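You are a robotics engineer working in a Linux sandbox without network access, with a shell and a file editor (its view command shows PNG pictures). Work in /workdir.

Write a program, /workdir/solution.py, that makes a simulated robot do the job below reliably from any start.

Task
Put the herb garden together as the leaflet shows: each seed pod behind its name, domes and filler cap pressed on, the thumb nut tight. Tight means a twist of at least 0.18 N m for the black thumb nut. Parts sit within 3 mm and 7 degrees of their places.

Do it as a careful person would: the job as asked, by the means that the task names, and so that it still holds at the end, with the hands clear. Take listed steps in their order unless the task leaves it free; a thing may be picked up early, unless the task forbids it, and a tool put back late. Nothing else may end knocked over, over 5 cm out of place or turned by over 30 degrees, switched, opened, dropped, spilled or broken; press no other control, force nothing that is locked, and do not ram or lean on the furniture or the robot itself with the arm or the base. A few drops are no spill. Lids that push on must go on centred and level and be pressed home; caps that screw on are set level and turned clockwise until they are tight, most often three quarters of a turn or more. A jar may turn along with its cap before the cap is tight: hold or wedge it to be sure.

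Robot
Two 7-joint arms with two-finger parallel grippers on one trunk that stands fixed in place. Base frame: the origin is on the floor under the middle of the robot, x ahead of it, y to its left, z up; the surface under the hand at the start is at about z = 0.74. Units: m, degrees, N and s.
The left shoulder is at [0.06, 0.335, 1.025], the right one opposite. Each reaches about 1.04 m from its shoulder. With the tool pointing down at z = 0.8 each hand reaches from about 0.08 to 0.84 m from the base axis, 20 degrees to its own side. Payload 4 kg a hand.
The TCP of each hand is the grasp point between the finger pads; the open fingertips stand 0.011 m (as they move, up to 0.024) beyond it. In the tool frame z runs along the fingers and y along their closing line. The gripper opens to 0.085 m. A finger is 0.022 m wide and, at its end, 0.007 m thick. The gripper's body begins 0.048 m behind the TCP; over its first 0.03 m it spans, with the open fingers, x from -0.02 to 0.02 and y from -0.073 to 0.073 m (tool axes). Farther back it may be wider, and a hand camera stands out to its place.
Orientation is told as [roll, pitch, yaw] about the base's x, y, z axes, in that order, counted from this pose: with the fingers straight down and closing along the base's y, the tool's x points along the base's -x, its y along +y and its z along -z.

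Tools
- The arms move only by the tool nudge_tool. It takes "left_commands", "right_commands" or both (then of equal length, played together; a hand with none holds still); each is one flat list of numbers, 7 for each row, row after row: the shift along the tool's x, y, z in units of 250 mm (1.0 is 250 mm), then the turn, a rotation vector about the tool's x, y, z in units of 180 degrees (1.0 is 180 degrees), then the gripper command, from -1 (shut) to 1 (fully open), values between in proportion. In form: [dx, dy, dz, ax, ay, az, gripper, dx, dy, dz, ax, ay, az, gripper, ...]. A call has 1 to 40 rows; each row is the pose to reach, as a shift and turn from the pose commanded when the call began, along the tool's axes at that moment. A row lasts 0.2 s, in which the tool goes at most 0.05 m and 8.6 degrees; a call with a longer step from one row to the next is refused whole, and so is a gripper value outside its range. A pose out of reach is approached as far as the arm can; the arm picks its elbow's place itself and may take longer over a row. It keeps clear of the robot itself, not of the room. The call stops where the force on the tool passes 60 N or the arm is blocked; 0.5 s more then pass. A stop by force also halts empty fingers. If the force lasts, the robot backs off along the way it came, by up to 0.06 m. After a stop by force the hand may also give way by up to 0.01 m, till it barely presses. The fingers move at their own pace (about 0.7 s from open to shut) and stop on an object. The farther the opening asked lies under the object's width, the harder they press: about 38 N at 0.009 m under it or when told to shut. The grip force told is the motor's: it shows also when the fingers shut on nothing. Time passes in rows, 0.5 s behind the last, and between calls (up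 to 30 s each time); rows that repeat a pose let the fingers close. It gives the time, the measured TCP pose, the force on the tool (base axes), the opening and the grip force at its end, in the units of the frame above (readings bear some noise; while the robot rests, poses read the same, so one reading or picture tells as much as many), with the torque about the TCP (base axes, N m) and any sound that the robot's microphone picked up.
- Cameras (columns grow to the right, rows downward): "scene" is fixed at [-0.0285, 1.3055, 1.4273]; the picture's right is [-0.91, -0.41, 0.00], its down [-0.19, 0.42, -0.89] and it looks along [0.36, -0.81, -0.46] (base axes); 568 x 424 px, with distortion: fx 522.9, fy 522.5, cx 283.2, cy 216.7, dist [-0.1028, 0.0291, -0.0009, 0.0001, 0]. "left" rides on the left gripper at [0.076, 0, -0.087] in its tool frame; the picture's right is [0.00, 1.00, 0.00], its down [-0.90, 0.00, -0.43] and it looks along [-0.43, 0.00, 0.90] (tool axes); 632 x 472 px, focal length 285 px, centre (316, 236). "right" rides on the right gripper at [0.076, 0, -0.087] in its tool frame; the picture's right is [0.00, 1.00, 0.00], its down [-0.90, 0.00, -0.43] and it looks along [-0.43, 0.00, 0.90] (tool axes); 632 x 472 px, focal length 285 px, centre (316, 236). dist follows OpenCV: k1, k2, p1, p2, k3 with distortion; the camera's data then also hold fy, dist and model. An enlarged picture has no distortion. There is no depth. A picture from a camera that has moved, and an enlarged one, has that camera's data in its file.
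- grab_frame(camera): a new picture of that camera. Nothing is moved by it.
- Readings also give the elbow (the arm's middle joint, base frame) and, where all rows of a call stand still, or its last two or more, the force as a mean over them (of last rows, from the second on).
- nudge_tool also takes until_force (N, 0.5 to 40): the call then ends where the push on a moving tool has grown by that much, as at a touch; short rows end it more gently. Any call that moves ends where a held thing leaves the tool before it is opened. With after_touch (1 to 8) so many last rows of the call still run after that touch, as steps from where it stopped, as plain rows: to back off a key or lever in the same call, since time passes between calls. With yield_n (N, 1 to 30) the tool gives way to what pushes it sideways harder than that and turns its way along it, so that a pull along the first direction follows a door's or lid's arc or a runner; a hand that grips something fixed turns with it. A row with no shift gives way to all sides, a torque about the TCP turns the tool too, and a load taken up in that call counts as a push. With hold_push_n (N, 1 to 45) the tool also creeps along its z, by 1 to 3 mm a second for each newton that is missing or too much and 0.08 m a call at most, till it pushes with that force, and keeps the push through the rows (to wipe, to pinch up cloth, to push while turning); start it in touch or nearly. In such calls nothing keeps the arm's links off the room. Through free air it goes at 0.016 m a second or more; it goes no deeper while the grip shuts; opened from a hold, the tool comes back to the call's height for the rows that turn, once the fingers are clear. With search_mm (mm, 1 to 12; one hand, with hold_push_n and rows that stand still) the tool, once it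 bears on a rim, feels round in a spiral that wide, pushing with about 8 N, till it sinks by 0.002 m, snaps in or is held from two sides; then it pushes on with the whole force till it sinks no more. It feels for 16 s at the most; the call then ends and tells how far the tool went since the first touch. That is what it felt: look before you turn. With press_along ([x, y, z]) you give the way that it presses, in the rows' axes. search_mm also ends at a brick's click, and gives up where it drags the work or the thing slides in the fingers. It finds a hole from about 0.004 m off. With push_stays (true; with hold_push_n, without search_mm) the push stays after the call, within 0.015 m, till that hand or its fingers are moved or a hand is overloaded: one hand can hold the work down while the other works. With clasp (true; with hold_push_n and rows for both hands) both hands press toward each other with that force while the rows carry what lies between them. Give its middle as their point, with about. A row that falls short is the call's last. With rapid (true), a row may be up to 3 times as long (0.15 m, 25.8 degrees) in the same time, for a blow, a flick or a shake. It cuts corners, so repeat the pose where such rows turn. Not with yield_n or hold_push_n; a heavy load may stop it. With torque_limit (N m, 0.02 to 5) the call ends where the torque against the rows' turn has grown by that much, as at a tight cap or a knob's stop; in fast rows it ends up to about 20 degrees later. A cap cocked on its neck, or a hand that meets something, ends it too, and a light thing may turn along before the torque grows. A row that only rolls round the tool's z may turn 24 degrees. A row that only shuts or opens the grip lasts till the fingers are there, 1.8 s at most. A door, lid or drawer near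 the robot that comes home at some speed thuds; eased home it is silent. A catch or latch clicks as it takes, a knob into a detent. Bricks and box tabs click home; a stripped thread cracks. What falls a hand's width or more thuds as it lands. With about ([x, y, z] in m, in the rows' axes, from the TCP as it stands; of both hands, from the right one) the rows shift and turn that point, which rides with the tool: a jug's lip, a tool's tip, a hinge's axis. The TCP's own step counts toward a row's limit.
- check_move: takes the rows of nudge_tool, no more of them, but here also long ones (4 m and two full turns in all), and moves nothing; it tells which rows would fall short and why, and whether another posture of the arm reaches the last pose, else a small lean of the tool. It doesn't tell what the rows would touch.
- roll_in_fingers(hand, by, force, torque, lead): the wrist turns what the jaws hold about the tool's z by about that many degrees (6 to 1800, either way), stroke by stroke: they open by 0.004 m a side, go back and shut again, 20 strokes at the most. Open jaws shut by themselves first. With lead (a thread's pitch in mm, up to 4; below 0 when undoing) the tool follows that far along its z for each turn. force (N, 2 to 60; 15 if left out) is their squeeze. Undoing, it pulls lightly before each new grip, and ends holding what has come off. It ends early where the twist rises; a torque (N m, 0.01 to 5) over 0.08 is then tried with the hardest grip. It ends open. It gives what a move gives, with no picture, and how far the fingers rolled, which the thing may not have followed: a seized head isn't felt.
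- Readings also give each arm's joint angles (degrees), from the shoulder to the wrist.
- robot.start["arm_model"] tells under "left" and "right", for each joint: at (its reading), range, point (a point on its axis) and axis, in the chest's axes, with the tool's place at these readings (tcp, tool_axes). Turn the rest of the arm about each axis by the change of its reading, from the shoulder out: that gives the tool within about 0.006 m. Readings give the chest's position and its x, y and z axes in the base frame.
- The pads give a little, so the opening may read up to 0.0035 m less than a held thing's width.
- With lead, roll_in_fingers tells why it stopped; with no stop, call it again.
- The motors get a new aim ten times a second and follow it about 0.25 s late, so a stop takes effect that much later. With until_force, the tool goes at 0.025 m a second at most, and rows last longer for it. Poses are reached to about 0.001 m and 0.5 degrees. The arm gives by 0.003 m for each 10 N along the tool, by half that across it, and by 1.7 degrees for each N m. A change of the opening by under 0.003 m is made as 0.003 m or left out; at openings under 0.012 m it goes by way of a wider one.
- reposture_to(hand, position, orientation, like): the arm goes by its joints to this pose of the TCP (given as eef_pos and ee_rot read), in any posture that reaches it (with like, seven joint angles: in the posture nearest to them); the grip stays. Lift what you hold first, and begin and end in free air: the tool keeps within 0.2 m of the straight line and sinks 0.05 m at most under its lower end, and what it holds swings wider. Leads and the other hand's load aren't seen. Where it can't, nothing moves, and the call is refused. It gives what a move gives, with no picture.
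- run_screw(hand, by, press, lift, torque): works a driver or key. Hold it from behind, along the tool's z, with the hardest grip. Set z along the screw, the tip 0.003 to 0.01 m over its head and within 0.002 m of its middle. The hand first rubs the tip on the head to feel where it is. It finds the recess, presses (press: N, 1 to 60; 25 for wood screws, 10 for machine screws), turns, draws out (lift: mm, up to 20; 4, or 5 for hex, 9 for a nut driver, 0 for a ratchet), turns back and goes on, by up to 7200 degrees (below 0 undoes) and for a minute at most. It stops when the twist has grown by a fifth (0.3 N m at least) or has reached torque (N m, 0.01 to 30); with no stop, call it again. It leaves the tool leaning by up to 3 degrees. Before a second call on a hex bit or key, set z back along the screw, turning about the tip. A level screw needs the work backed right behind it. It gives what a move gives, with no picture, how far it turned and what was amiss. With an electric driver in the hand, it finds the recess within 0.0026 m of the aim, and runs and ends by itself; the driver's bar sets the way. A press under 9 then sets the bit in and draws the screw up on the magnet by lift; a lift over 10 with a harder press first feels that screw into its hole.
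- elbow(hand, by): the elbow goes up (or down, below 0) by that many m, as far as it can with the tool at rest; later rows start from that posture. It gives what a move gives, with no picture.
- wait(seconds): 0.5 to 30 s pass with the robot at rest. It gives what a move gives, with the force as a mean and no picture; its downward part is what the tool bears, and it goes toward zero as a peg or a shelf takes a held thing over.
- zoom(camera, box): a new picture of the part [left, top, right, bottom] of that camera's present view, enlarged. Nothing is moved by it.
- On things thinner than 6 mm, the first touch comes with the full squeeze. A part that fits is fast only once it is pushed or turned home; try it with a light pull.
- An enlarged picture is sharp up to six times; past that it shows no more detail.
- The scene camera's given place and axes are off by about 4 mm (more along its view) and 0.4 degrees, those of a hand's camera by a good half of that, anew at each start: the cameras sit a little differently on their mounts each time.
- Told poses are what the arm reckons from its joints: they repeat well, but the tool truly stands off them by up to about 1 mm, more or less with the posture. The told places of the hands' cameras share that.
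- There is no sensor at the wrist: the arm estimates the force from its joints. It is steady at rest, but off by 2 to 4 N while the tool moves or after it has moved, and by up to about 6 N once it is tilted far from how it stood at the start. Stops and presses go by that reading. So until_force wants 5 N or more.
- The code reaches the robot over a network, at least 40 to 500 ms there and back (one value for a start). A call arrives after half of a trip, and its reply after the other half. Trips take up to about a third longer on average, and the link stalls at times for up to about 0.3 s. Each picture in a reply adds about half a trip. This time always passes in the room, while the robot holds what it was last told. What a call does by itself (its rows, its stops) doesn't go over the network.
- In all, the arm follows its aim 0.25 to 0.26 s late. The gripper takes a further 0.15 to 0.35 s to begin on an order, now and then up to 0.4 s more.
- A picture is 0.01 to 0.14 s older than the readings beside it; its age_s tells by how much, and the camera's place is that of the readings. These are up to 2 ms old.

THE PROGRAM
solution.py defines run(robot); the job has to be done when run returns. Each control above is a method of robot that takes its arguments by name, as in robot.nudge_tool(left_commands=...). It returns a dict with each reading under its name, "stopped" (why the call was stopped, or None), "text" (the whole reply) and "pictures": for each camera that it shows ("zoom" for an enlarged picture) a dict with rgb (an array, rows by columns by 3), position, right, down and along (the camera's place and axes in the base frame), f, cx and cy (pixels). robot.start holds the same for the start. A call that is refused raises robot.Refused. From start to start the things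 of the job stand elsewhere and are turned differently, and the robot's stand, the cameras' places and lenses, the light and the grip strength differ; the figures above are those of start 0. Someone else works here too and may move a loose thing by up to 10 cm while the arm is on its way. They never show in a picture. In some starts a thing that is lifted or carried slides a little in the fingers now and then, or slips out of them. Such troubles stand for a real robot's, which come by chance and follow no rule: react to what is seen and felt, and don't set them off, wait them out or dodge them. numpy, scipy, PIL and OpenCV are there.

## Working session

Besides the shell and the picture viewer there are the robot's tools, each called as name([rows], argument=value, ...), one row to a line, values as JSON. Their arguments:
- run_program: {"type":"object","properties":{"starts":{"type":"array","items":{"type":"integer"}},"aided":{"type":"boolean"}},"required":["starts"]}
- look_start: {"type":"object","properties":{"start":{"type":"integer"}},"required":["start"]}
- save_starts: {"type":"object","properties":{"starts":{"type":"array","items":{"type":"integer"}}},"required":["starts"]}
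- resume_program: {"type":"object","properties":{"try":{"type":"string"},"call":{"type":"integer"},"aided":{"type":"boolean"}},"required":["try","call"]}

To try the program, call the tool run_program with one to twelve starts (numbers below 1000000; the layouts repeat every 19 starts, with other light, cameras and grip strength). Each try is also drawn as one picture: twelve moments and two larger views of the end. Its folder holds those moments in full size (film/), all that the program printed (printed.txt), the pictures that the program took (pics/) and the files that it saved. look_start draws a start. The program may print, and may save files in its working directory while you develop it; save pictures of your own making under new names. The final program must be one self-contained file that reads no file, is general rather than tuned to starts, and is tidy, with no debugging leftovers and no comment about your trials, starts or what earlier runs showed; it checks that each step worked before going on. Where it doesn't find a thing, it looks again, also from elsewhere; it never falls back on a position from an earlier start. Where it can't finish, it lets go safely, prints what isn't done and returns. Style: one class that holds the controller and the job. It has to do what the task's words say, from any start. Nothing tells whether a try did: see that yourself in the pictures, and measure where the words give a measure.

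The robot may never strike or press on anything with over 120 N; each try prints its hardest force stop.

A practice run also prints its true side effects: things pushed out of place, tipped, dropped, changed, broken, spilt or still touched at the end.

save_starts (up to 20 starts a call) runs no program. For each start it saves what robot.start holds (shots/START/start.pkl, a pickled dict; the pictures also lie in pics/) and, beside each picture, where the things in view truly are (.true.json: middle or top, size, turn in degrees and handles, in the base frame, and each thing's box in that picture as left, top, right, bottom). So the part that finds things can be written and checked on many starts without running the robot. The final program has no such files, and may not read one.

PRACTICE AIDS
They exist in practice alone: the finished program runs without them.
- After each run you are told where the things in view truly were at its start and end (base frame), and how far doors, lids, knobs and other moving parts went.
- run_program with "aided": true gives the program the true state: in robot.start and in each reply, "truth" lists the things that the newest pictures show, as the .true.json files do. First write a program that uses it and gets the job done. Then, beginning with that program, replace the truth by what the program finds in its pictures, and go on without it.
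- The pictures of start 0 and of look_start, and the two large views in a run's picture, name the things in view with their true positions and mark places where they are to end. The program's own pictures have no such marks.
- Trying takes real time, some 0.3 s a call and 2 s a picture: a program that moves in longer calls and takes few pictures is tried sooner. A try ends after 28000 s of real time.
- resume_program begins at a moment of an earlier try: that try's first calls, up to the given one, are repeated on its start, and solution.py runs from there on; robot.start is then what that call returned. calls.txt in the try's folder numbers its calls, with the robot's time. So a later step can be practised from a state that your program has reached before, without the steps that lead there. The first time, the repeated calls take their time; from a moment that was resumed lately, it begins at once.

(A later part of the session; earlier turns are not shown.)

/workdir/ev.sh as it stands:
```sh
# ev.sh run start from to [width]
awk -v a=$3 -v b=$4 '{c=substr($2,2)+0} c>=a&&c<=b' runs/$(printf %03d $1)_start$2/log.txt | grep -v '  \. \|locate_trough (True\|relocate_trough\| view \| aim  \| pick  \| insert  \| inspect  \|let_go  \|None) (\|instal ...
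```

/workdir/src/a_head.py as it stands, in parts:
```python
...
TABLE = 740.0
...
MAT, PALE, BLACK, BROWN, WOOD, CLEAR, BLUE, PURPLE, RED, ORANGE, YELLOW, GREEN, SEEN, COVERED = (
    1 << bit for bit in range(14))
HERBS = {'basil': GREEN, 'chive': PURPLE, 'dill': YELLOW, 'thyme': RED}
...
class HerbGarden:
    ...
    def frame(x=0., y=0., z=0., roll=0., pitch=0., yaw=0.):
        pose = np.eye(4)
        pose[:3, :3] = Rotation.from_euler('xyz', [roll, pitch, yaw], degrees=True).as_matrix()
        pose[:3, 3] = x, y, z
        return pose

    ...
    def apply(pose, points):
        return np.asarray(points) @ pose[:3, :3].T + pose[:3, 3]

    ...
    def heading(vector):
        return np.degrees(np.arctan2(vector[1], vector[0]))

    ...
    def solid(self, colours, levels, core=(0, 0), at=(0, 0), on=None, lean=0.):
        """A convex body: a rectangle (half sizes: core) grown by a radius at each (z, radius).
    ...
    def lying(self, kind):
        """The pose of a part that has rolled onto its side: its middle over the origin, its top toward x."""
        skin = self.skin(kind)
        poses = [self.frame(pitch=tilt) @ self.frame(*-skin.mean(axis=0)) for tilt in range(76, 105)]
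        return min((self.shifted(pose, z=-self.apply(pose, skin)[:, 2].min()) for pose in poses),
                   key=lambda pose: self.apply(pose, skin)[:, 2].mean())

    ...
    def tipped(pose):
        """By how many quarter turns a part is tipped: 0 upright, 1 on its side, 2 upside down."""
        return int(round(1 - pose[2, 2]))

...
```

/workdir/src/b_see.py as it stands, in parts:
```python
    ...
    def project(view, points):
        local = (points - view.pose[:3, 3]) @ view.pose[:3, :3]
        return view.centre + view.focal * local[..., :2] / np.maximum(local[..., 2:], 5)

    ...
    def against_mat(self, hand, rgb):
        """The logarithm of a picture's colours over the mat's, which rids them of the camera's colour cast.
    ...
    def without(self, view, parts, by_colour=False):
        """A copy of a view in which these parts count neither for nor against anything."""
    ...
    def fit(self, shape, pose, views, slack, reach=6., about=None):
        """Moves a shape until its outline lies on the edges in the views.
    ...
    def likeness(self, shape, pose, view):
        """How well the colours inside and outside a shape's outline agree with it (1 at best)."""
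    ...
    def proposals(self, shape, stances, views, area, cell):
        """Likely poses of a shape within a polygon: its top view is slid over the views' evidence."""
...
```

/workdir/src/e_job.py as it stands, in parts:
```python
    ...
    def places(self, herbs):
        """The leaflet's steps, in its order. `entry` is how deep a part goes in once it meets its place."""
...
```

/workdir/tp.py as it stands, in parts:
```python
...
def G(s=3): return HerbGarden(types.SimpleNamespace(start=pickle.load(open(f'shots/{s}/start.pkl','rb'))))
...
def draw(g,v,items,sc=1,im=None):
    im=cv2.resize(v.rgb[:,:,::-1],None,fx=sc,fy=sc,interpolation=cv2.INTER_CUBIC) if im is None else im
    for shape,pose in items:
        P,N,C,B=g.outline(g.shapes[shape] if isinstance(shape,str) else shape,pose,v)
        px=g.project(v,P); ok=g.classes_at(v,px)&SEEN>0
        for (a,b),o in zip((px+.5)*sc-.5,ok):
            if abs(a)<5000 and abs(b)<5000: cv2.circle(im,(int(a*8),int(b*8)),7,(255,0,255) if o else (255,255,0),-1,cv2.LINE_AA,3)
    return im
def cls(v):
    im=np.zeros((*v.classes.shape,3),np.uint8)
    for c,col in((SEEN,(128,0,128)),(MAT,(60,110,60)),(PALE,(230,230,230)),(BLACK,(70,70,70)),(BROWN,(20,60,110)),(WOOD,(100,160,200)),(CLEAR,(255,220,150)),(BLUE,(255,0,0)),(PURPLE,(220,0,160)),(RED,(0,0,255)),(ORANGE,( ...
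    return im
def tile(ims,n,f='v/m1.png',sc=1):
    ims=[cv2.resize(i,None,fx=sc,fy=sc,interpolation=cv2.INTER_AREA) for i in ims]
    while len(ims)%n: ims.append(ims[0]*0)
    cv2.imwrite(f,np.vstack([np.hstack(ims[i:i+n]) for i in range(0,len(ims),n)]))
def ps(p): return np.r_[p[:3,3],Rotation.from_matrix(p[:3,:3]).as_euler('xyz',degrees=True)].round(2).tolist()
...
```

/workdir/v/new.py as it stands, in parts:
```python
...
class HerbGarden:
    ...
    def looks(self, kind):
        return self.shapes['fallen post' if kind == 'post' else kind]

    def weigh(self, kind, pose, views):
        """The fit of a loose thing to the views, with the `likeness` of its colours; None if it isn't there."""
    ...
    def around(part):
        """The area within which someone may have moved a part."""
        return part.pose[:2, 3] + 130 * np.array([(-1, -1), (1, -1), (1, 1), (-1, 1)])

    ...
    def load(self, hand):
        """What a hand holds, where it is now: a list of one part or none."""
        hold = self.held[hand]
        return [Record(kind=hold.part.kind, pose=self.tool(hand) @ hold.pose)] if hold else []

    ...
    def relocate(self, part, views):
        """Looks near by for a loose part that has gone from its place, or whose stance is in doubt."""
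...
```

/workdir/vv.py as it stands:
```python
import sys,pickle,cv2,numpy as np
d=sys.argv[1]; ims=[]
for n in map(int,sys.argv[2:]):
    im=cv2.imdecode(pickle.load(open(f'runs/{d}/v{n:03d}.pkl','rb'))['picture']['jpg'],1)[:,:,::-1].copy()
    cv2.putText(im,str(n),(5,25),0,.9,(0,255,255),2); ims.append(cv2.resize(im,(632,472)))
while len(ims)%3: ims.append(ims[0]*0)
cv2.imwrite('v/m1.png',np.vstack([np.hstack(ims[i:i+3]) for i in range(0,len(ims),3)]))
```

```bash
cd /workdir; sh ev.sh 55 1021 0 200 170
```

```text
c6 relocate dome 2 451 -379 776 180 0 -180.0 
c6 plan dome left 270 -127 70 4 1 367 260 767.1
c9 locate dome True 0.99 1 0.94 452 -378 776 180 0 -180.0 
c11 locate dome True 1 1 0.94 451 -377 776 180 0 180.0 
c15 REFUSED reposture_to was refused: it found no way there; nothing moved
c15 unfold RAISED reposture_to was refused: it found no way there; nothing moved
c15 aim RAISED reposture_to was refused: it found no way there; nothing moved
c17 REFUSED reposture_to was refused: it found no way there; nothing moved
c17 unfold RAISED reposture_to was refused: it found no way there; nothing moved
c17 aim RAISED reposture_to was refused: it found no way there; nothing moved
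c19 REFUSED reposture_to was refused: it found no way there; nothing moved
c19 unfold RAISED reposture_to was refused: it found no way there; nothing moved
c19 aim RAISED reposture_to was refused: it found no way there; nothing moved
c21 locate_held 11 0 7 -53 0 90.0 
c24 heights 0 -0.2
c29 unfold
c47 recover  dome 451 -379 776 180 0 180.0 
c52 relocate dome 2 451 -379 776 -180 0 180.0 
c52 plan dome left 270 -127 70 4 1 367 260 767.1
c55 locate dome True 1 1 0.94 451 -378 776 -180 0 180.0 
c57 locate dome True 1 1 0.91 451 -378 776 -180 0 180.0 
c62 locate_held 11 -1 7 -52 0 89.9 
c65 heights 0 0.5
c71 relocate RAISED the dome is no longer where it was
c91 recover  dome 367 227 767 -64 90 0.0 
c95 relocate RAISED the dome is no longer where it was
c115 recover  dome 380 257 767 113 90 0.0 
c119 relocate RAISED the dome is no longer where it was
c119 Traceback most recent call last:
 File "solution.py" line 1694 in run
   g.persistlambda: g.installplace g.recover
   ~~~~~~~~~^^^^^^^^^^^^^^^^^^^^^^^^^^^^^^^^^^^^^
 File "solution.py" line 1584 in persist
   return task
 File "solution.py" line 1694 in <lambda>
   g.persistlambda: g.installplace g.recover
                     ~~~~~~~~~^^^^^^^
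 File "solution.py" line 1650 in w
   try: r=fs,*a,**k
          ~^^^^^^^^^^
 File "solution.py" line 1503 in install
   self.bringplace
   ~~~~~~~~~~^^^^^^^
 File "solution.py" line 1482 in bring
   hand goal = self.pickminloose key=lambda part: not self.tippedpart.pose part.pose0 3 place
                ~~~~~~~~~^^^^^^^^^^^^^^^^^^^^^^^^^^^^^^^^^^^^^^^^^^^^^^^^^^^^^^^^^^^^^^^^^^^^^^^^^^^^^^^^^^^
 File "solution.py" line 1650 in w
   try: r=fs,*a,**k
          ~^^^^^^^^^^
 File "solution.py" line 1234 in pick
   plan = nextfilterNone self.approachpart place for _ in range7 None
 File "solution.py" line 1234 in <genexpr>
   plan = nextfilterNone self.approachpart place for _ in range7 None
                             ~~~~~~~~~~~~~^^^^^^^^^^^^^
 File "solution.py" line 1189 in approach
   self.relocatepart listisliceself.views_ofhand part 2
   ~~~~~~~~~~~~~^^^^^^^^^^^^^^^^^^^^^^^^^^^^^^^^^^^^^^^^^^^^^^^^^^
 File "solution.py" line 1650 in w
   try: r=fs,*a,**k
          ~^^^^^^^^^^
 File "solution.py" line 692 in relocate
   raise self.fthe part.kind is no longer where it was
the dome is no longer where it was
```

```bash
cd /workdir; awk '{c=substr($2,2)+0} c>=6&&c<=30||c>=58&&c<=72' runs/055_start1021/log.txt | grep '  \. \|view' | cut -c1-150; grep 'view' runs/055_start1021/log.txt | awk '{printf "%s:%s:%s ", $2,$4,$6}'; python - <<'E'
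import pickle,glob
for f in sorted(glob.glob('/workdir/runs/055_start1021/v*.pkl'))[:22]:
    p=pickle.load(open(f,'rb')); h=p['hand']; 
    if h=='left': print(f[-7:-4],h,p['tag'],p['state'][h+'_joint angles'],p['state'][h+'_eef_pos'],p['state'][h+'_ee_rot'])
E
```

```text
396 c6 view 1 right pick
411 c7   . r 7  [399.7, -520.5, 1070.9] [-0.1, -0.2, 61.6] F [-0.7, 1.3, 2.1] Tz 0.01 g 84.7 0.1 q7 -88.8  
416 c8   . l 23  [454.6, -367.1, 849.0] [-0.1, 53.0, 89.8] F [-1.6, -0.7, -1.1] Tz 0.42 g 70.5 0.0 q7 -71.5  
416 c9 view 2 left pick
418 c10   . l 4  [453.2, -366.0, 803.2] [-0.2, 53.1, 90.0] F [-2.3, -1.3, -0.3] Tz 0.09 g 70.5 0.1 q7 -61.6  
418 c11 view 3 left pick
420 c12   . l 8 {'until_force': 6} [452.3, -365.5, 771.9] [-0.3, 53.2, 89.8] F [-1.7, 0.3, -0.8] Tz 0.15 g 70.5 0.0 q7 -55.1  
422 c13   . l 1  [452.3, -365.3, 771.4] [-0.3, 53.1, 89.9] F [-1.4, 0.4, -0.8] Tz 0.17 g 54.8 16.8 q7 -55.1  
425 c14   . l 13  [454.0, -366.3, 1139.6] [0.0, 53.0, 90.1] F [-0.7, -0.8, -0.6] Tz 0.16 g 54.8 16.6 q7 -119.3  
426 c16   . l 1  [453.9, -366.5, 1140.0] [-0.1, 53.0, 90.0] F [-1.0, -0.5, -0.5] Tz 0.17 g 54.8 16.6 q7 -119.3  
427 c18   . l 1  [453.9, -366.5, 1140.0] [-0.1, 53.0, 90.0] F [-1.0, -0.5, -0.5] Tz 0.17 g 54.8 16.6 q7 -119.3  
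430 c20   . l 8  [450.6, -335.2, 858.3] [-0.1, 53.1, 90.0] F [-0.7, -1.0, -1.3] Tz 0.14 g 54.8 17.3 q7 -64.7  
430 c21 view 4 left aim
432 c22   . l 6  [452.5, -364.3, 822.8] [-0.2, 53.2, 90.2] F [-1.3, 0.4, -1.5] Tz 0.15 g 54.8 16.9 q7 -64.3  
433 c23   . l 1  [451.8, -365.4, 814.2] [-0.1, 53.2, 90.3] F [-0.8, 0.1, -0.9] Tz 0.24 g 54.8 16.7 q7 -62.8  
435 c24   . l 10 {'until_force': 6} [451.3, -365.8, 771.1] [-0.3, 53.4, 89.6] F [-1.4, -2.6, 1.2] Tz 0.16 g 54.8 16.8 q7 -54.6  
437 c25   . l 1  [451.6, -365.1, 769.4] [0.0, 52.9, 89.8] F [-1.1, -1.0, -1.8] Tz 0.05 g 62.3 0.1 q7 -56.1  
438 c26   . l 1  [451.6, -365.2, 769.6] [0.0, 52.9, 89.8] F [-1.2, -1.0, -1.8] Tz 0.05 g 70.5 0.1 q7 -56.1  
439 c27   . l 3  [450.6, -365.2, 846.4] [0.0, 52.8, 89.8] F [-1.6, -0.1, -1.9] Tz 0.18 g 70.5 0.1 q7 -70.6  
442 c28   . l 10  [449.3, -363.8, 1141.1] [0.0, 52.8, 89.8] F [-0.9, -1.9, -1.4] Tz 0.13 g 70.5 0.1 q7 -118.7  
453 c30   . l 5  [399.5, 520.0, 1068.7] [0.3, 0.4, 167.7] F [0.1, 0.1, 0.5] Tz 0.16 g 70.5 0.1 q7 40.9  
509 c58   . l 8 {'until_force': 6} [451.0, -365.6, 771.5] [-0.5, 52.8, 89.8] F [-2.1, 0.0, -0.3] Tz 0.32 g 70.5 0.0 q7 0.4  
511 c59   . l 1  [451.3, -365.4, 771.5] [-0.5, 52.8, 89.9] F [-1.9, 0.1, -0.1] Tz 0.28 g 54.8 17.5 q7 0.4  
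518 c60   . l 29  [365.8, 148.7, 918.1] [0.0, -26.4, -129.6] F [-1.3, 0.3, 1.1] Tz 0.12 g 54.8 17.3 q7 -66.6  
520 c61   . l 6  [354.3, 218.6, 868.7] [-0.4, -37.4, -110.3] F [0.0, 0.6, -0.6] Tz 0.22 g 54.8 17.1 q7 -54.7  
520 c62 view 17 left aim
522 c63   . l 7  [367.1, 255.3, 815.9] [-0.2, -37.3, -110.3] F [-1.3, -1.5, -1.2] Tz 0.12 g 54.8 17.6 q7 -50.7  
523 c64   . l 1  [366.2, 255.1, 807.8] [-0.2, -37.3, -110.3] F [-0.7, -0.1, 0.0] Tz 0.01 g 54.8 17.4 q7 -50.3  
525 c65   . l 7 {'until_force': 6} [366.5, 256.2, 780.9] [-0.4, -37.1, -109.8] F [-0.9, -0.6, 1.6] Tz -0.1 g 54.8 17.1 q7 -49.2 stopped in row 7 (left
526 c66   . l 1  [367.3, 256.0, 781.0] [-0.4, -37.1, -109.8] F [-2.0, -1.4, -0.6] Tz -0.11 g 62.3 0.0 q7 -49.3  
528 c67   . l 3  [367.2, 255.4, 841.2] [-0.4, -36.9, -109.8] F [-1.2, -0.7, -0.2] Tz 0.16 g 62.3 0.1 q7 -51.1  
531 c68   . l 13  [338.5, 268.6, 864.3] [0.2, 0.0, 166.2] F [-0.2, -0.3, 0.1] Tz 0.13 g 85.3 0.0 q7 -25.1  
531 c69 view 18 left pick
534 c70   . l 12  [374.3, 290.6, 904.0] [0.0, 0.1, 76.6] F [-0.7, 1.5, 0.9] Tz 0.04 g 85.3 0.2 q7 52.9  
534 c71 view 19 left pick
536 c72   . l 1  [374.1, 290.6, 903.9] [0.1, 0.1, 76.7] F [-0.6, 1.2, 0.9] Tz 0.03 g 85.3 0.0 q7 52.8  
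c4:0:pick c6:1:pick c9:2:pick c11:3:pick c21:4:aim c32:5:recover c34:6:recover c36:7:recover c38:8:recover c41:9:recover c43:10:recover c45:11:recover c47:12:recover c50:13:pick c52:14:pick c55:15:pick c57:16:pick c62:17:aim c69:18:pick c71:19:pick c76:20:recover c78:21:recover c80:22:recover c82:23:recover c85:24:recover c87:25:recover c89:26:recover c91:27:recover c93:28:pick c95:29:pick c100:30:recover c102:31:recover c104:32:recover c106:33:recover c109:34:recover c111:35:recover c113:36:recover c115:37:recover c117:38:pick c119:39:pick list(islice(self.views_of(hand,:2))): 002 left pick [44.6, 59.5, -8.3, 71.6, 103.4, -27.4, -71.5] [0.4546, -0.3671, 0.849] [-0.1, 53.0, 89.8]
003 left pick [42.7, 64.3, -12.1, 72.0, 97.5, -24.4, -61.6] [0.4532, -0.366, 0.8032] [-0.2, 53.1, 90.0]
004 left aim [41.8, 56.1, -9.5, 78.4, 98.9, -27.5, -64.7] [0.4506, -0.3352, 0.8583] [-0.1, 53.1, 90.0]
009 left recover [7.2, 13.5, -30.3, 83.2, 7.0, 85.4, -6.3] [0.3994, 0.1306, 1.099] [-0.3, -0.3, 148.9]
010 left recover [3.5, 22.8, -26.5, 73.9, 12.5, 65.8, -8.4] [0.5892, 0.1288, 1.0994] [0.4, 19.9, 158.9]
011 left recover [-23.5, 18.3, -15.4, 78.6, 6.4, 63.7, -4.3] [0.5915, 0.4487, 1.1004] [-0.1, 20.1, -167.8]
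012 left recover [-33.0, 12.1, -9.3, 83.0, 1.9, 85.0, -0.8] [0.4203, 0.5015, 1.1] [0.1, 0.0, -155.4]
015 left pick [21.7, 79.8, -71.2, 71.1, 72.2, 23.0, 1.7] [0.4506, -0.367, 0.8477] [0.3, 52.9, 90.5]
016 left pick [21.9, 83.6, -68.9, 70.5, 73.2, 19.6, 3.6] [0.4521, -0.3659, 0.8031] [0.3, 53.0, 89.9]
017 left aim [-37.7, 37.0, -38.7, 119.2, -16.4, 47.3, -54.7] [0.3543, 0.2186, 0.8687] [-0.4, -37.4, -110.3]
018 left pick [-24.9, 21.0, -46.1, 129.5, 24.4, 38.2, -25.1] [0.3385, 0.2686, 0.8643] [0.2, 0.0, 166.2]
019 left pick [-46.2, 33.3, -75.6, 120.3, 39.1, 57.3, 52.9] [0.3743, 0.2906, 0.904] [0.0, 0.1, 76.6]
```

```bash
cd /workdir; python vv.py 055_start1021 17 18 19 28 29 38
```

```text
(no output)
```

View /workdir/v/m1.png

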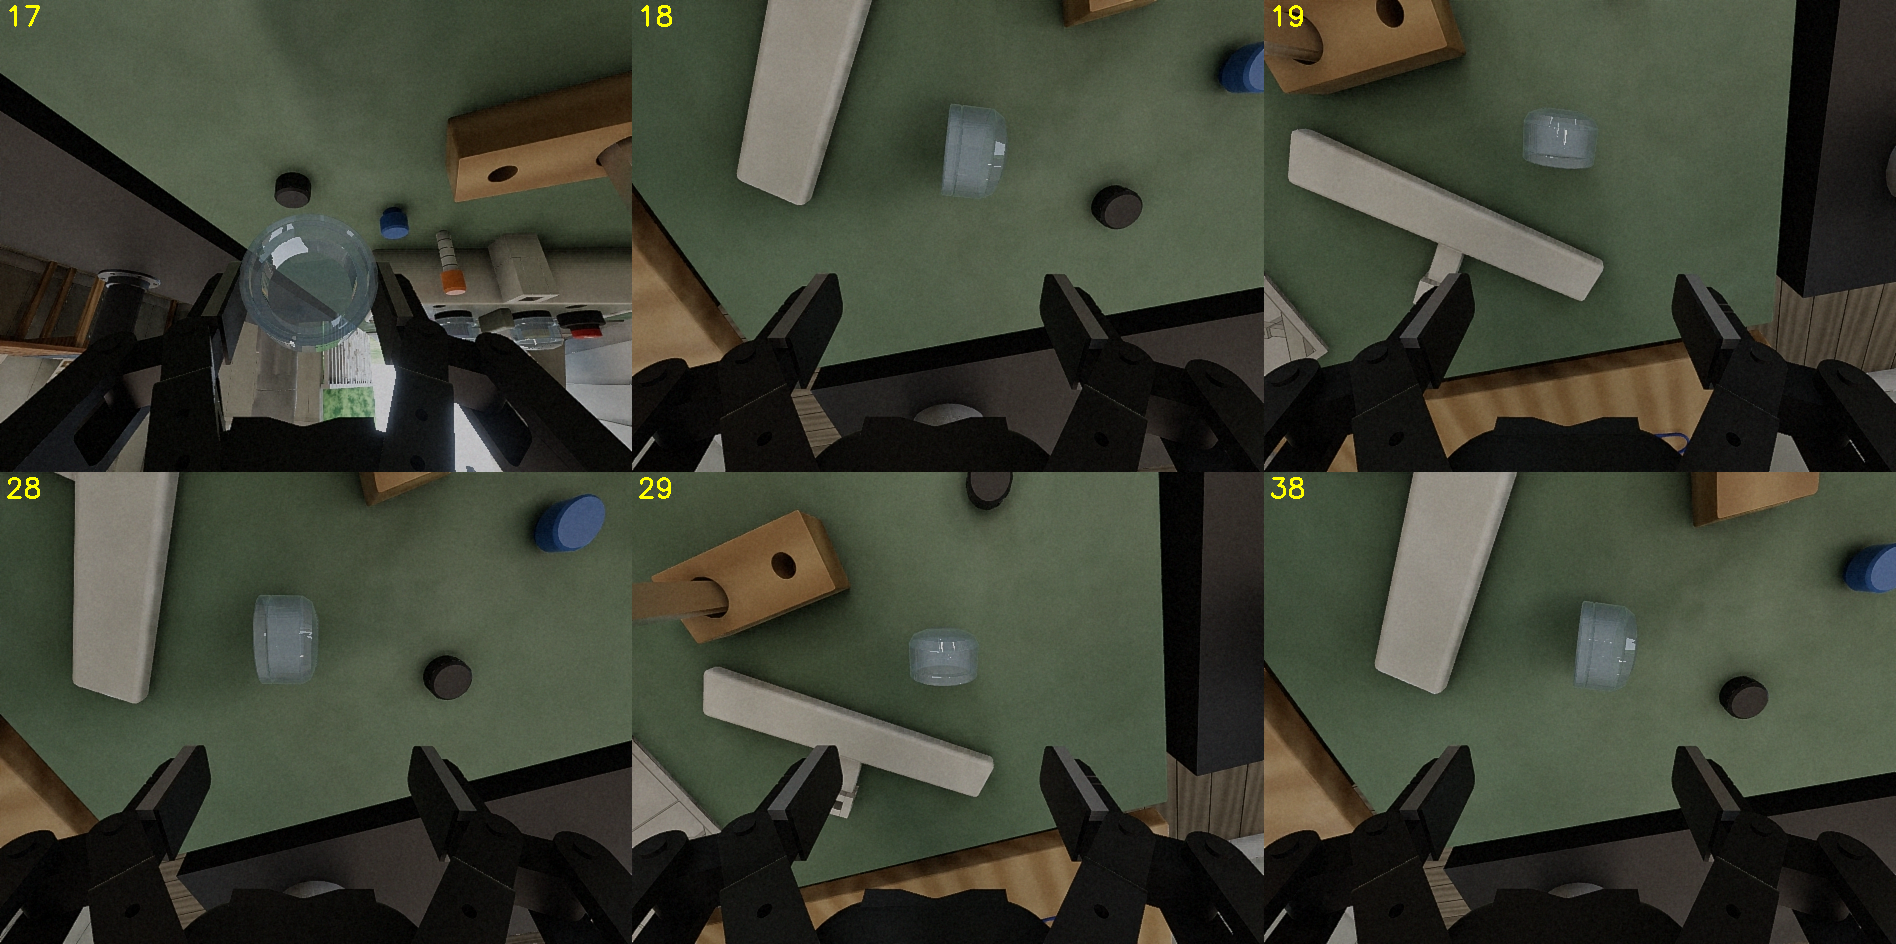

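```bash
cd /workdir; cat > t58.py <<'E'
from tp import *
g=G(3); g.steps=g.places(HERBS)
area=np.float32([(300,170),(440,170),(440,330),(300,330)])
ims=[]
for n in (18,19,24,27,28,29,34,37,38,39):
    v=load(55,1021,n,g,True); g.parts=[Record(kind=k,pose=p,place=None,upset=False) for k,p,pl in v.d['parts'] if not(k=='dome' and not pl)]
    w=g.without(v,g.parts,True); best=[]
    for stances,a in g.stances('dome',area,True):
        for pose in g.proposals(g.looks('dome'),stances,[w],a,4):
            f=g.weigh('dome',pose,[w])
            if f: best.append((round(float(f.likeness*f.sharp*f.count**.2),2),round(float(f.likeness),2),round(float(f.match),2),g.tipped(f.pose),np.round(g.apply(f.pose,(0,0,18))).tolist(),round(g.heading(f.pose[:3,2]))))
    print(n,v.d['state']['t'],sorted(best)[::-1][:2],flush=True)
    if n in(18,19,28): ims.append(cls(v))
tile(ims,3)
E
time python t58.py; sed -n 60,260p src/b_see.py
```

```text
18 531.0 [(0.36, 0.4, 0.73, 1, [374.0, 240.0, 767.0], -110)]
19 534.4 [(0.57, 0.56, 0.8, 1, [374.0, 239.0, 767.0], -110), (0.31, 0.46, 0.6, 1, [374.0, 241.0, 767.0], 70)]
24 557.0 [(0.78, 0.89, 0.74, 1, [375.0, 243.0, 767.0], 69), (0.68, 0.77, 0.84, 1, [375.0, 241.0, 767.0], -113)]
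27 565.5 [(0.73, 0.7, 0.88, 1, [372.0, 240.0, 767.0], -110), (0.64, 0.77, 0.75, 0, [370.0, 234.0, 758.0], 166)]
28 570.0 [(0.49, 0.5, 0.79, 1, [374.0, 240.0, 767.0], -110), (0.27, 0.43, 0.55, 1, [374.0, 241.0, 767.0], 70)]
29 573.4 [(0.49, 0.54, 0.68, 1, [374.0, 240.0, 767.0], -110), (0.39, 0.56, 0.63, 1, [375.0, 242.0, 767.0], 72)]
34 593.0 [(0.88, 0.88, 0.76, 1, [376.0, 243.0, 767.0], 67), (0.87, 0.79, 0.92, 1, [375.0, 241.0, 767.0], -113)]
37 600.1 [(0.48, 0.77, 0.63, 1, [372.0, 243.0, 767.0], 131), (0.47, 0.57, 0.89, 1, [372.0, 240.0, 767.0], -110)]
38 605.0 [(0.34, 0.42, 0.7, 1, [374.0, 240.0, 767.0], -109)]
39 608.4 [(0.46, 0.55, 0.72, 1, [374.0, 240.0, 767.0], -110), (0.27, 0.43, 0.59, 1, [375.0, 241.0, 767.0], 70)]
        told[:3] = np.column_stack([picture['right'], picture['down'], picture['along'],
                                    1000 * np.asarray(picture['position'])])
        view = Record(hand=hand, told=told, pose=told @ self.mount[hand], tool=self.tool(hand),
                      focal=picture['f'], centre=np.array([picture['cx'], picture['cy']]) - .5,
                      classes=classes,
                      shades=np.dstack([grey, 1.5 * (rgb[..., 0] - rgb[..., 1]),
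                                        1.5 * (rgb[..., 2] - rgb[..., 1])]))
        for box in self.hand_boxes(self.gap(hand))[:11]:
            corners = np.array(list(product(*box.T)))
            self.blank(view, self.apply(view.tool, corners), SEEN, 0)
        return view

    def blank(self, view, corners, colours, new_class):
        """Gives the pixels of these colours inside a body's outline another class."""
        distance = (corners - view.pose[:3, 3]) @ view.pose[:3, 2]
        if distance.max() > 5:
            mask = np.zeros(view.classes.shape, np.uint8)
            hull = cv2.convexHull(np.rint(self.project(view, corners)).astype(np.int32))
            cv2.fillConvexPoly(mask, hull, 1)
            cv2.polylines(mask, [hull], True, 1, int(3 * view.focal / max(distance.mean(), 60)) + 2)
            view.classes[(mask > 0) & (view.classes & colours > 0)] = new_class

    def without(self, view, parts, by_colour=False):
        """A copy of a view in which these parts count neither for nor against anything."""
        view = Record(**{**vars(view), 'classes': view.classes.copy()})
        for part in parts:
            for body in self.shapes[part.kind]:
                colours = body.colours if by_colour and body.colours else SEEN
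                self.blank(view, self.apply(part.pose, body.corners), colours, COVERED)
        return view

    def outline(self, shape, pose, view, spacing=2.5):
        """Points on a shape's outline in a view, their outward normals and the colours inside."""
        eye = view.pose[:3, 3]
        loops = []
        for body in shape:
            corners = self.apply(pose, body.corners)
            order = cv2.convexHull(self.project(view, corners).astype(np.float32), returnPoints=False)
            loop = corners[order[:, 0]]
            normals = np.cross(np.roll(loop, -1, axis=0) - loop, loop - eye)
            normals /= np.linalg.norm(normals, axis=1, keepdims=True) + 1e-9
            loops.append((loop, normals))
        rows = []
        for index, (body, (loop, normals)) in enumerate(zip(shape, loops)):
            length = np.linalg.norm(np.roll(loop, -1, axis=0) - loop, axis=1).sum()
            points, edge = self.resample(loop, np.clip(spacing, length / 160, length / 32))
            underneath = body.on is not None and not body.corners[0, 2]
            keep = np.full(len(points), not underneath or (points[0] - eye) @ pose[:3, 2] > 0)
            for other, (_, walls) in enumerate(loops):
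                in_front = other > body.on if body.on is not None else other != index
                if in_front and shape[other].on is None:
                    keep &= ((points - eye) @ walls.T).max(axis=1) > (.4 if other < index else -.2)
            rows.append((points[keep], normals[edge][keep], np.full(keep.sum(), body.colours),
                         np.full(keep.sum(), index)))
        return [np.concatenate(column) for column in zip(*rows)]

    def edges(self, shape, pose, view, reach):
        """Looks across a shape's outline for edges: how far off they are and how strong."""
        points, normals, colours, _ = self.outline(shape, pose, view)
        total = len(points)
        seen = self.classes_at(view, self.project(view, points)) & SEEN > 0
        points, normals, colours = points[seen], normals[seen], colours[seen, None]
        if len(points) < 8:
            return None
        pixel = np.median((points - view.pose[:3, 3]) @ view.pose[:3, 2]) / view.focal
        step = max(.5 * pixel, reach / 40)
        side = max(2, round(max(1.5 * pixel, 1.) / step))
        count = int(reach / step) + 2 * side + 1
        offsets = step * np.arange(-count, count + 1)
        pixels = self.project(view, points[:, None] + offsets[:, None] * normals[:, None])
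        shades = cv2.remap(view.shades, pixels.astype(np.float32), None, cv2.INTER_LINEAR,
                           borderMode=cv2.BORDER_REPLICATE)
        slope = np.linalg.norm(np.roll(shades, -1, axis=1) - np.roll(shades, 1, axis=1), axis=2)
        before, after = np.roll(slope, 1, axis=1), np.roll(slope, -1, axis=1)
        peak = (slope > before) & (slope >= after)
        peak[:, :side + 1] = peak[:, -side - 1:] = False
        offsets = offsets + step * (after - before) / np.maximum(4 * slope - 2 * before - 2 * after, 1e-6) * peak
        classes = self.classes_at(view, pixels)
        inside, outside = np.roll(classes, side, axis=1), np.roll(classes, -side, axis=1)
        fitting = (colours == 0) | (inside & colours > 0) & (outside & colours == 0)
        contrast = slope * max(1., pixel / step) / 2
        strength = peak * (classes & SEEN > 0) * (.25 + .75 * fitting) * contrast ** 2 / (contrast ** 2 + 40)
        return Record(points=points, normals=normals, offsets=offsets, strength=strength,
                      pixel=pixel, total=total)

    def fit(self, shape, pose, views, slack, reach=6., about=None):
        """Moves a shape until its outline lies on the edges in the views.

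        `slack` tells how far it may shift along and turn round the axes of the frame `about`.
        The result's `match` is the share of the visible outline that has found an edge,
        and `sharp` the mean strength of these edges.
        """
        about = self.frame(*pose[:3, 3]) if about is None else about
        slack = np.maximum(slack, 1e-4) * np.r_[1, 1, 1, np.radians([1, 1, 1])]
        axes, change = about[:3, :3], np.zeros(6)
        result = Record(pose=pose)
        for widths in ((reach / 2, reach / 2, reach / 3), (reach / 4, reach / 6, 0), (0, 0, 0)):
            found = [self.edges(shape, result.pose, view, max(3 * widths[0], 3)) for view in views]
            if not any(found):
                return Record(pose=pose, match=0., shown=0., count=0, sharp=0.)
            pivot, step = about[:3, 3] + axes @ change[:3], np.zeros(6)
            for width in np.repeat(widths, 2):
                stiffness, pull = np.diag(slack ** -2), -change / slack ** 2
                for seen in filter(None, found):
                    sigma = max(width, .45, .7 * seen.pixel)
                    rates = np.hstack([seen.normals @ axes, np.cross(seen.points - pivot, seen.normals) @ axes])
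                    near = seen.strength * np.exp(-.5 * ((seen.offsets - (rates @ step)[:, None]) / sigma) ** 2)
                    support = near.sum(axis=1)
                    seen.weight, seen.best = support / (support + .12), near.max(axis=1)
                    seen.target = (near * seen.offsets).sum(axis=1) / (support + 1e-9)
                    trust = seen.weight / max(seen.pixel, .6) ** 2
                    stiffness += rates.T @ (trust[:, None] * rates)
                    pull += rates.T @ (trust * seen.target)
                step = np.linalg.solve(stiffness, pull)
            change += step
            move = self.frame(*change[:3], *np.degrees(change[3:]))
            weights = np.concatenate([seen.weight for seen in found if seen])
            result = Record(pose=about @ move @ np.linalg.inv(about) @ pose,
                            match=np.mean(weights > .5), count=np.sum(weights > .5),
                            sharp=np.concatenate([seen.best for seen in found if seen]).mean(),
                            shown=max(len(seen.points) / seen.total for seen in found if seen))
        return result

    def fit_around(self, shape, pose, view, slack, spread, step=2, pivot=(0, 0, 0)):
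        """The best of the fits begun on a grid round a pose, for shapes with many close edges."""
        starts = [self.shifted(pose, x, y) for x, y in product(np.arange(-spread, spread + 1, step), repeat=2)]
        results = [self.fit(shape, start, [view], slack, 1.25 * step, start @ self.frame(*pivot)) for start in starts]
        return max(results, key=lambda result: result.sharp - np.linalg.norm(result.pose - pose) / (25 * spread + 1))

    def likeness(self, shape, pose, view):
        """How well the colours inside and outside a shape's outline agree with it (1 at best)."""
        points, normals, colours, owner = self.outline(shape, pose, view)
        pixel = np.linalg.norm(points - view.pose[:3, 3], axis=1, keepdims=True) / view.focal
        inside = self.classes_at(view, self.project(view, points - np.clip(2.5 * pixel, 2.5, 5) * normals))
        outside = self.classes_at(view, self.project(view, points + np.clip(2 * pixel, 3.5, 5) * normals))
        agree = np.where(inside & colours, 1., np.where(inside & MAT, -1., -.3)) - (outside & colours > 0)
        counts = (inside & SEEN > 0) & (colours > 0)
        sums, totals = (np.bincount(owner, values * counts, len(shape)) for values in (agree, 1))
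        weights = np.sqrt(totals) * [1 if body.on is None else .5 for body in shape]
        return (weights * sums / (totals + 1)).sum() / (weights.sum() + .5)

    def find_mat(self, views):
        """The outline of the mat that covers the table."""
        cell = 10
        xs, ys = (np.arange(low, high, cell) for low, high in WORKSPACE)
        grid = np.stack([*np.meshgrid(xs, ys), np.full((len(ys), len(xs)), TABLE)], axis=-1)
        seen = np.array([self.classes_at(view, self.project(view, grid)) for view in views])
        green = np.uint8(np.count_nonzero(seen & MAT, axis=0) > np.count_nonzero(seen, axis=0) / 2)
        count, labels = cv2.connectedComponents(cv2.morphologyEx(green, cv2.MORPH_OPEN, np.ones((3, 3))))
        if count < 2:
            raise self.Setback('the mat was not found')
        largest = labels == 1 + np.bincount(labels.ravel())[1:].argmax()
        return cv2.convexHull(np.float32(grid[largest][:, :2]))[:, 0]

    def proposals(self, shape, stances, views, area, cell):
        """Likely poses of a shape within a polygon: its top view is slid over the views' evidence."""
        border = max(abs(body.corners[:, :2]).max() for body in shape) + 20
        corner = area.min(axis=0) - border
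        xs, ys = (np.arange(low, high, cell) for low, high in zip(corner, area.max(axis=0) + border))
        grid = np.stack([*np.meshgrid(xs, ys, indexing='ij'), np.zeros((len(xs), len(ys)))], axis=-1)
        allowed = np.zeros(grid.shape[:2], np.uint8)
        cv2.fillConvexPoly(allowed, np.int32((area - corner)[:, ::-1] / cell), 1)
        above = Record(pose=self.frame(0, 0, 5000, 180), focal=5000., centre=np.zeros(2))
        classes, evidence = {}, {}

        def plan(level, colours):
            if level not in classes:
                classes[level] = np.array([self.classes_at(view, self.project(view, grid + (0, 0, level)))
                                           for view in views])
            if (level, colours) not in evidence:
                seen = classes[level]
                votes = np.where(seen & colours, 1., np.where(seen & MAT, -1., -.4 * (seen & SEEN > 0)))
                evidence[level, colours] = np.float32(votes.sum(axis=0) / ((seen > 0).sum(axis=0) + .3))
            return evidence[level, colours]

        scores = []
        for stance in stances:
            points, normals, colours, _ = self.outline(shape, stance, above, cell)
            levels = TABLE + np.rint((points[:, 2] - TABLE) / (2 * cell)) * 2 * cell
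            half = int(abs(points[:, :2]).max() / cell) + 3
            score = np.zeros(grid.shape[:2], np.float32)
            for level, colour in set(zip(levels[colours > 0], colours[colours > 0])):
                chosen = (levels == level) & (colours == colour)
                kernel = np.zeros((2 * half + 1,) * 2, np.float32)
                for offset, vote in ((-.75 * cell, .6), (1.5 * cell, -.4)):
                    cells = np.rint((points + offset * normals)[chosen, :2] / cell).astype(int) + half
                    np.add.at(kernel, tuple(cells.T), vote / (colours > 0).sum())
                score += cv2.filter2D(plan(level, colour), -1, kernel, borderType=cv2.BORDER_CONSTANT)
            scores.append(score * allowed)
        scores, poses = np.array(scores), []
        while len(poses) < 5 and scores.max() > .15:
            best, i, j = np.unravel_index(scores.argmax(), scores.shape)
            poses.append(self.shifted(stances[best], xs[i], ys[j]))
            alike = [np.trace(stance[:3, :3].T @ stances[best][:3, :3]) > 2.5 for stance in stances]
            scores[alike, max(i - 5, 0):i + 6, max(j - 5, 0):j + 6] = 0
        return poses

real	0m2.164s
user	0m2.229s
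sys	0m0.083s
```

```bash
cd /workdir; cat > t59.py <<'E'
from tp import *
g=G(3); g.steps=g.places(HERBS)
ims=[];ims2=[]
for n in (18,19,28,38,2,3):
    v=load(55,1021,n,g,True)
    c=np.array([374,240,767.]) if n>5 else np.array([452,-378,758.])
    u=g.project(v,c).astype(int); sl=np.s_[max(u[1]-75,0):max(u[1]-75,0)+150,u[0]-75:u[0]+75]
    ims.append(cv2.resize(v.rgb[:,:,::-1][sl],(300,300))); ims2.append(cv2.resize(cls(v)[sl],(300,300),interpolation=0))
    rgb=cv2.GaussianBlur(v.rgb.astype(np.float32),(0,0),.7)+4; r=g.against_mat(v.hand,rgb); light=r.mean(2); a=r[...,0]-r[...,1]-.16; b=r[...,2]-r[...,1]-.17
    m=np.s_[u[1]-20:u[1]+20,u[0]-20:u[0]+20]
    print(n,'light',np.percentile(light[m],[10,50,90]).round(2),'b-a',np.percentile((b-a)[m],[10,50,90]).round(2),'a',np.median(a[m]).round(2),'b',np.median(b[m]).round(2))
tile(ims+ims2,6)
E
python t59.py
```

```text
18 light [0.36 0.44 0.47] b-a [0.21 0.23 0.25] a -0.12 b 0.12
19 light [0.36 0.46 0.51] b-a [0.18 0.22 0.23] a -0.09 b 0.13
28 light [0.35 0.44 0.47] b-a [0.2  0.23 0.25] a -0.12 b 0.12
38 light [0.34 0.43 0.47] b-a [0.21 0.23 0.25] a -0.13 b 0.11
2 light [0.05 0.09 0.26] b-a [0.09 0.11 0.15] a -0.08 b 0.03
3 light [0.07 0.1  0.25] b-a [0.08 0.1  0.14] a -0.08 b 0.02
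```

View /workdir/v/m1.png

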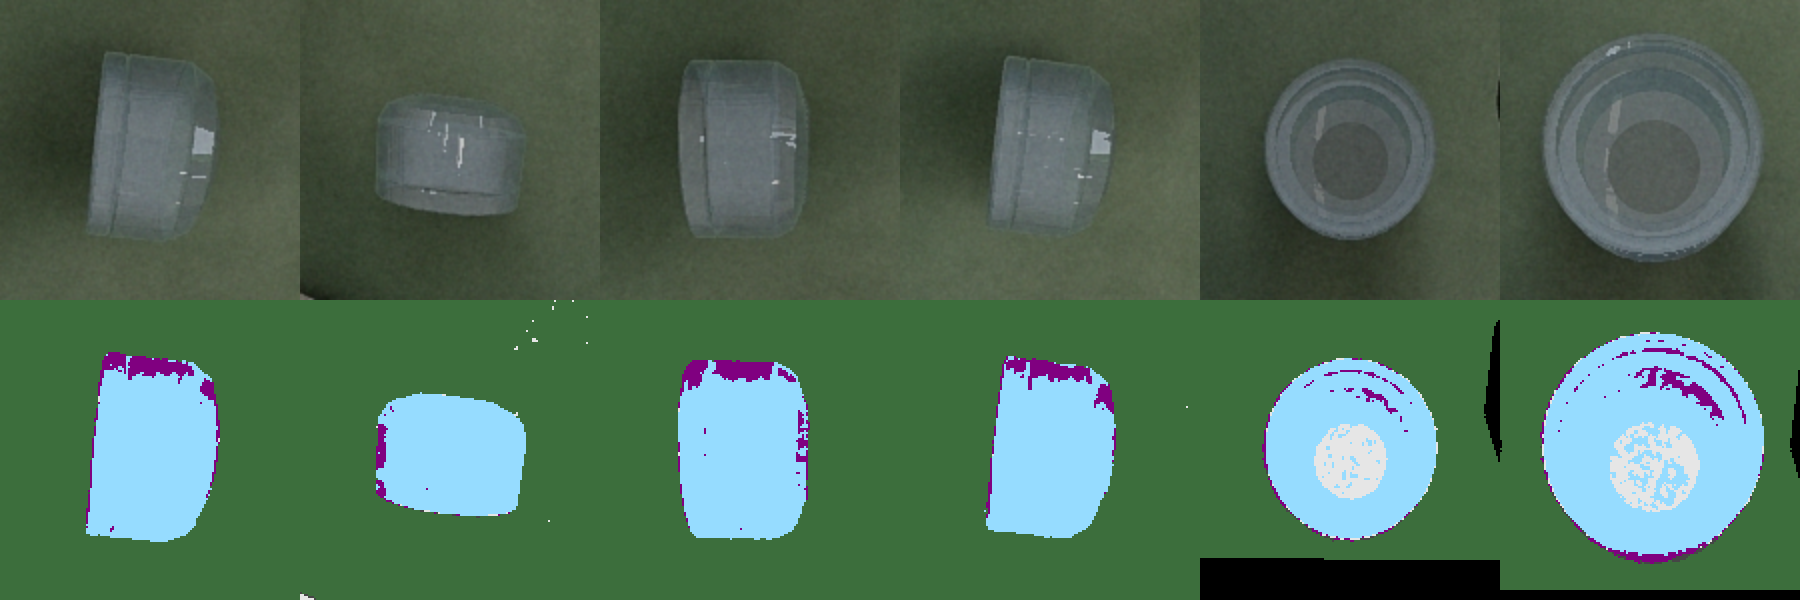

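```bash
cd /workdir; cat > t59.py <<'E'
from tp import *
g=G(3); g.steps=g.places(HERBS)
ims=[]
pose=g.frame(374,240,TABLE,yaw=-110)@g.lying('dome'); print(ps(pose))
V=[load(55,1021,n,g,True) for n in (18,19,28,29,38,39)]
for v in V:
    f=g.fit(g.shapes['dome'],pose,[v],(8,8,0,0,0,8),8); f2=g.fit(g.shapes['dome'],pose,[v],(8,8,4,5,5,8),8)
    print(ps(f.pose),round(f.match,2),round(g.likeness(g.shapes['dome'],f.pose,v),2),ps(f2.pose),round(f2.match,2),round(g.likeness(g.shapes['dome'],f2.pose,v),2))
    u=g.project(v,np.array([374,240,767.])).astype(int)*2; sl=np.s_[max(u[1]-150,0):max(u[1]-150,0)+300,u[0]-150:u[0]+150]
    ims.append(draw(g,v,[('dome',f.pose)],2)[sl])
tile(ims,6)
area=np.float32([(300,170),(440,170),(440,330),(300,330)])
for vs in (V[:2],V[2:4],V[4:]):
    g.parts=[Record(kind=k,pose=p,place=None,upset=False) for k,p,pl in vs[0].d['parts'] if not(k=='dome' and not pl)]
    ws=[g.without(v,g.parts,True) for v in vs]
    for stances,a in g.stances('dome',area,True):
        for pose in g.proposals(g.looks('dome'),stances,ws,a,4):
            f=g.weigh('dome',pose,ws)
            print('  ',g.tipped(pose),np.round(g.apply(pose,(0,0,18))).tolist(),round(g.heading(pose[:3,2])),f and (round(float(f.likeness),2),round(float(f.match),2),np.round(g.apply(f.pose,(0,0,18))).tolist(),round(g.heading(f.pose[:3,2]))))
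    print()
E
python t59.py
```

```text
[381.34, 260.16, 767.12, 110.0, 90.0, 0.0]
[379.68, 256.94, 767.12, 109.57, 90.0, 0.0] 0.73 0.43 [377.08, 257.83, 759.19, 73.68, 89.44, -35.64] 0.78 0.85
[380.07, 256.24, 767.12, 109.99, 90.0, 0.0] 0.8 0.59 [380.12, 256.43, 766.46, -106.21, 87.92, 143.76] 0.8 0.73
[380.04, 256.93, 767.12, 109.8, 90.0, 0.0] 0.79 0.51 [379.1, 258.24, 764.8, 156.49, 88.36, 47.09] 0.73 0.63
[380.28, 256.47, 767.12, 109.91, 90.0, 0.0] 0.68 0.57 [380.52, 258.12, 766.13, 176.59, 86.52, 67.59] 0.87 0.85
[380.15, 257.21, 767.12, 109.67, 90.0, 0.0] 0.66 0.47 [377.57, 258.18, 761.07, -30.65, 88.24, -139.63] 0.64 0.72
[380.22, 256.47, 767.12, 109.91, 90.0, 0.0] 0.7 0.56 [380.5, 256.75, 765.16, -109.39, 89.44, 140.47] 0.72 0.63
   0 [373.0, 247.0, 758.0] 0 None
   1 [372.0, 244.0, 767.0] 70 None
   1 [374.0, 242.0, 767.0] -110 (0.49, 0.74, [374.0, 240.0, 767.0], -110)
   1 [379.0, 246.0, 767.0] -50 None
   1 [372.0, 247.0, 767.0] 180 None
   1 [374.0, 238.0, 767.0] 20 None
   2 [373.0, 247.0, 758.0] 0 None

   0 [373.0, 243.0, 758.0] 0 None
   1 [374.0, 238.0, 767.0] -110 (0.52, 0.71, [374.0, 240.0, 767.0], -110)
   1 [372.0, 244.0, 767.0] 70 (0.5, 0.52, [375.0, 242.0, 767.0], 70)
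   1 [373.0, 239.0, 767.0] 0 None
   1 [372.0, 240.0, 767.0] -160 None
   1 [372.0, 241.0, 767.0] 140 None
   2 [373.0, 243.0, 758.0] 0 None

   0 [373.0, 243.0, 758.0] 0 None
   1 [374.0, 242.0, 767.0] -110 (0.5, 0.68, [374.0, 240.0, 767.0], -109)
   1 [372.0, 244.0, 767.0] 70 None
   1 [379.0, 246.0, 767.0] -50 None
   1 [376.0, 248.0, 767.0] -160 None
   1 [378.0, 242.0, 767.0] 20 None
   2 [377.0, 247.0, 758.0] 0 None
```

View /workdir/v/m1.png

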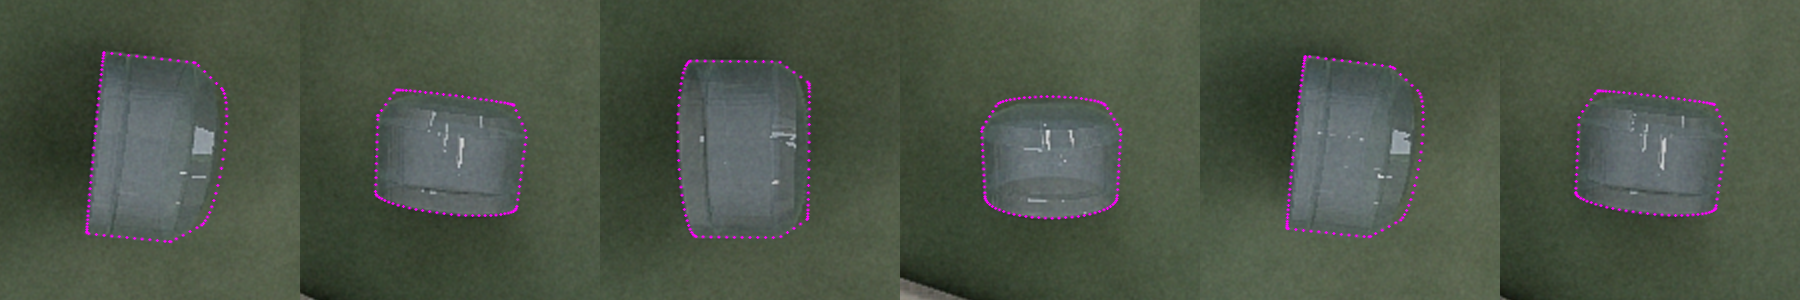

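```bash
cd /workdir; cat > t60.py <<'E'
from tp import *
g=G(3); g.steps=g.places(HERBS)
pose=g.frame(374,240,TABLE,yaw=-110)@g.lying('dome')
V=[load(55,1021,n,g,True) for n in (18,19,28,29,38,39)]
def trial():
  for vs in (V[:2],V[2:4],V[4:]):
    g.parts=[Record(kind=k,pose=p,place=pl or None,upset=True) for k,p,pl in vs[0].d['parts']]
    part=[p for p in g.parts if p.kind=='dome' and not p.place][0]
    ws=[g.without(v,[p for p in g.parts if p is not part],True) for v in vs]
    for stances,a in g.stances('dome',g.around(part),True):
        for pose in g.proposals(g.looks('dome'),stances,ws,a,4):
            f=g.weigh('dome',pose,ws)
            if f: print('  ',g.tipped(pose),np.round(g.apply(pose,(0,0,18))).tolist(),round(g.heading(pose[:3,2])),f and (round(float(f.likeness),2),round(float(f.match),2),np.round(g.apply(f.pose,(0,0,18))).tolist(),round(g.heading(f.pose[:3,2]))))
    try: g.relocate(part,vs); print(ps(part.pose))
    except Exception as e: print(e)
trial()
for lv in ([(0,27.2),(27,27.2),(36,21.2)],[(0,27.2),(27,27.2),(36,19)],[(0,27.2),(27,27.2),(36,17)],[(0,27.2),(27,27.2),(32,23),(36,16)],[(0,27.2),(27,26.5),(33,21.2),(36,14)],[(0,27.2),(25,27.2),(34,21.2)],[(0,27.2),(26,26.6),(33,21.2)],[(0,27.2),(26,26.6),(35,19)]):
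    sh=[g.solid(CLEAR|PALE,lv)]
    f=g.fit(sh,pose,V,(8,8,0,0,0,8),8); print(lv,ps(f.pose),round(f.match,2),round(f.sharp,2),[round(float(g.likeness(sh,f.pose,v)),2) for v in V])
# unwrapped silhouette
ims=[]
for v in V:
    u=g.project(v,np.array([374,240,767.])).astype(int); sl=np.s_[max(u[1]-60,0):max(u[1]-60,0)+120,u[0]-60:u[0]+60]
    ims.append(cv2.resize(np.uint8(np.clip((v.rgb[:,:,::-1][sl].astype(float)-30)*2.2,0,255)),(600,600),interpolation=cv2.INTER_CUBIC))
tile(ims[:3],3)
E
python t60.py
```

```text
   1 [375.0, 239.0, 767.0] -110 (0.49, 0.75, [374.0, 240.0, 767.0], -110)
[379.81, 256.63, 767.12, 109.67, 90.0, 0.0]
   1 [373.0, 243.0, 767.0] 70 (0.51, 0.52, [375.0, 242.0, 767.0], 70)
   1 [372.0, 241.0, 767.0] -120 (0.54, 0.75, [374.0, 240.0, 767.0], -110)
[380.19, 256.75, 767.12, 109.87, 90.0, 0.0]
   1 [373.0, 239.0, 767.0] -110 (0.49, 0.69, [374.0, 240.0, 767.0], -110)
[380.04, 256.88, 767.12, 109.53, 90.0, 0.0]
[(0, 27.2), (27, 27.2), (36, 21.2)] [379.98, 256.74, 767.12, 109.53, 90.0, 0.0] 0.72 0.35 [0.4, 0.71, 0.46, 0.72, 0.38, 0.58]
[(0, 27.2), (27, 27.2), (36, 19)] [380.02, 256.73, 767.12, 109.59, 90.0, 0.0] 0.74 0.36 [0.59, 0.77, 0.58, 0.84, 0.56, 0.75]
[(0, 27.2), (27, 27.2), (36, 17)] [380.03, 256.75, 767.12, 109.63, 90.0, 0.0] 0.81 0.37 [0.66, 0.78, 0.62, 0.86, 0.65, 0.76]
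[(0, 27.2), (27, 27.2), (32, 23), (36, 16)] [380.05, 256.76, 767.12, 109.66, 90.0, 0.0] 0.85 0.4 [0.61, 0.77, 0.58, 0.83, 0.66, 0.73]
[(0, 27.2), (27, 26.5), (33, 21.2), (36, 14)] [380.06, 256.65, 767.12, 109.63, 90.0, 0.0] 0.83 0.39 [0.64, 0.79, 0.63, 0.84, 0.63, 0.74]
[(0, 27.2), (25, 27.2), (34, 21.2)] [379.94, 256.67, 767.12, 109.44, 90.0, 0.0] 0.76 0.37 [0.61, 0.77, 0.69, 0.86, 0.61, 0.75]
[(0, 27.2), (26, 26.6), (33, 21.2)] [380.02, 256.52, 767.12, 109.61, 90.0, 0.0] 0.72 0.35 [0.61, 0.8, 0.7, 0.83, 0.61, 0.76]
[(0, 27.2), (26, 26.6), (35, 19)] [380.0, 256.63, 767.12, 109.45, 90.0, 0.0] 0.71 0.34 [0.66, 0.83, 0.65, 0.83, 0.63, 0.76]
```

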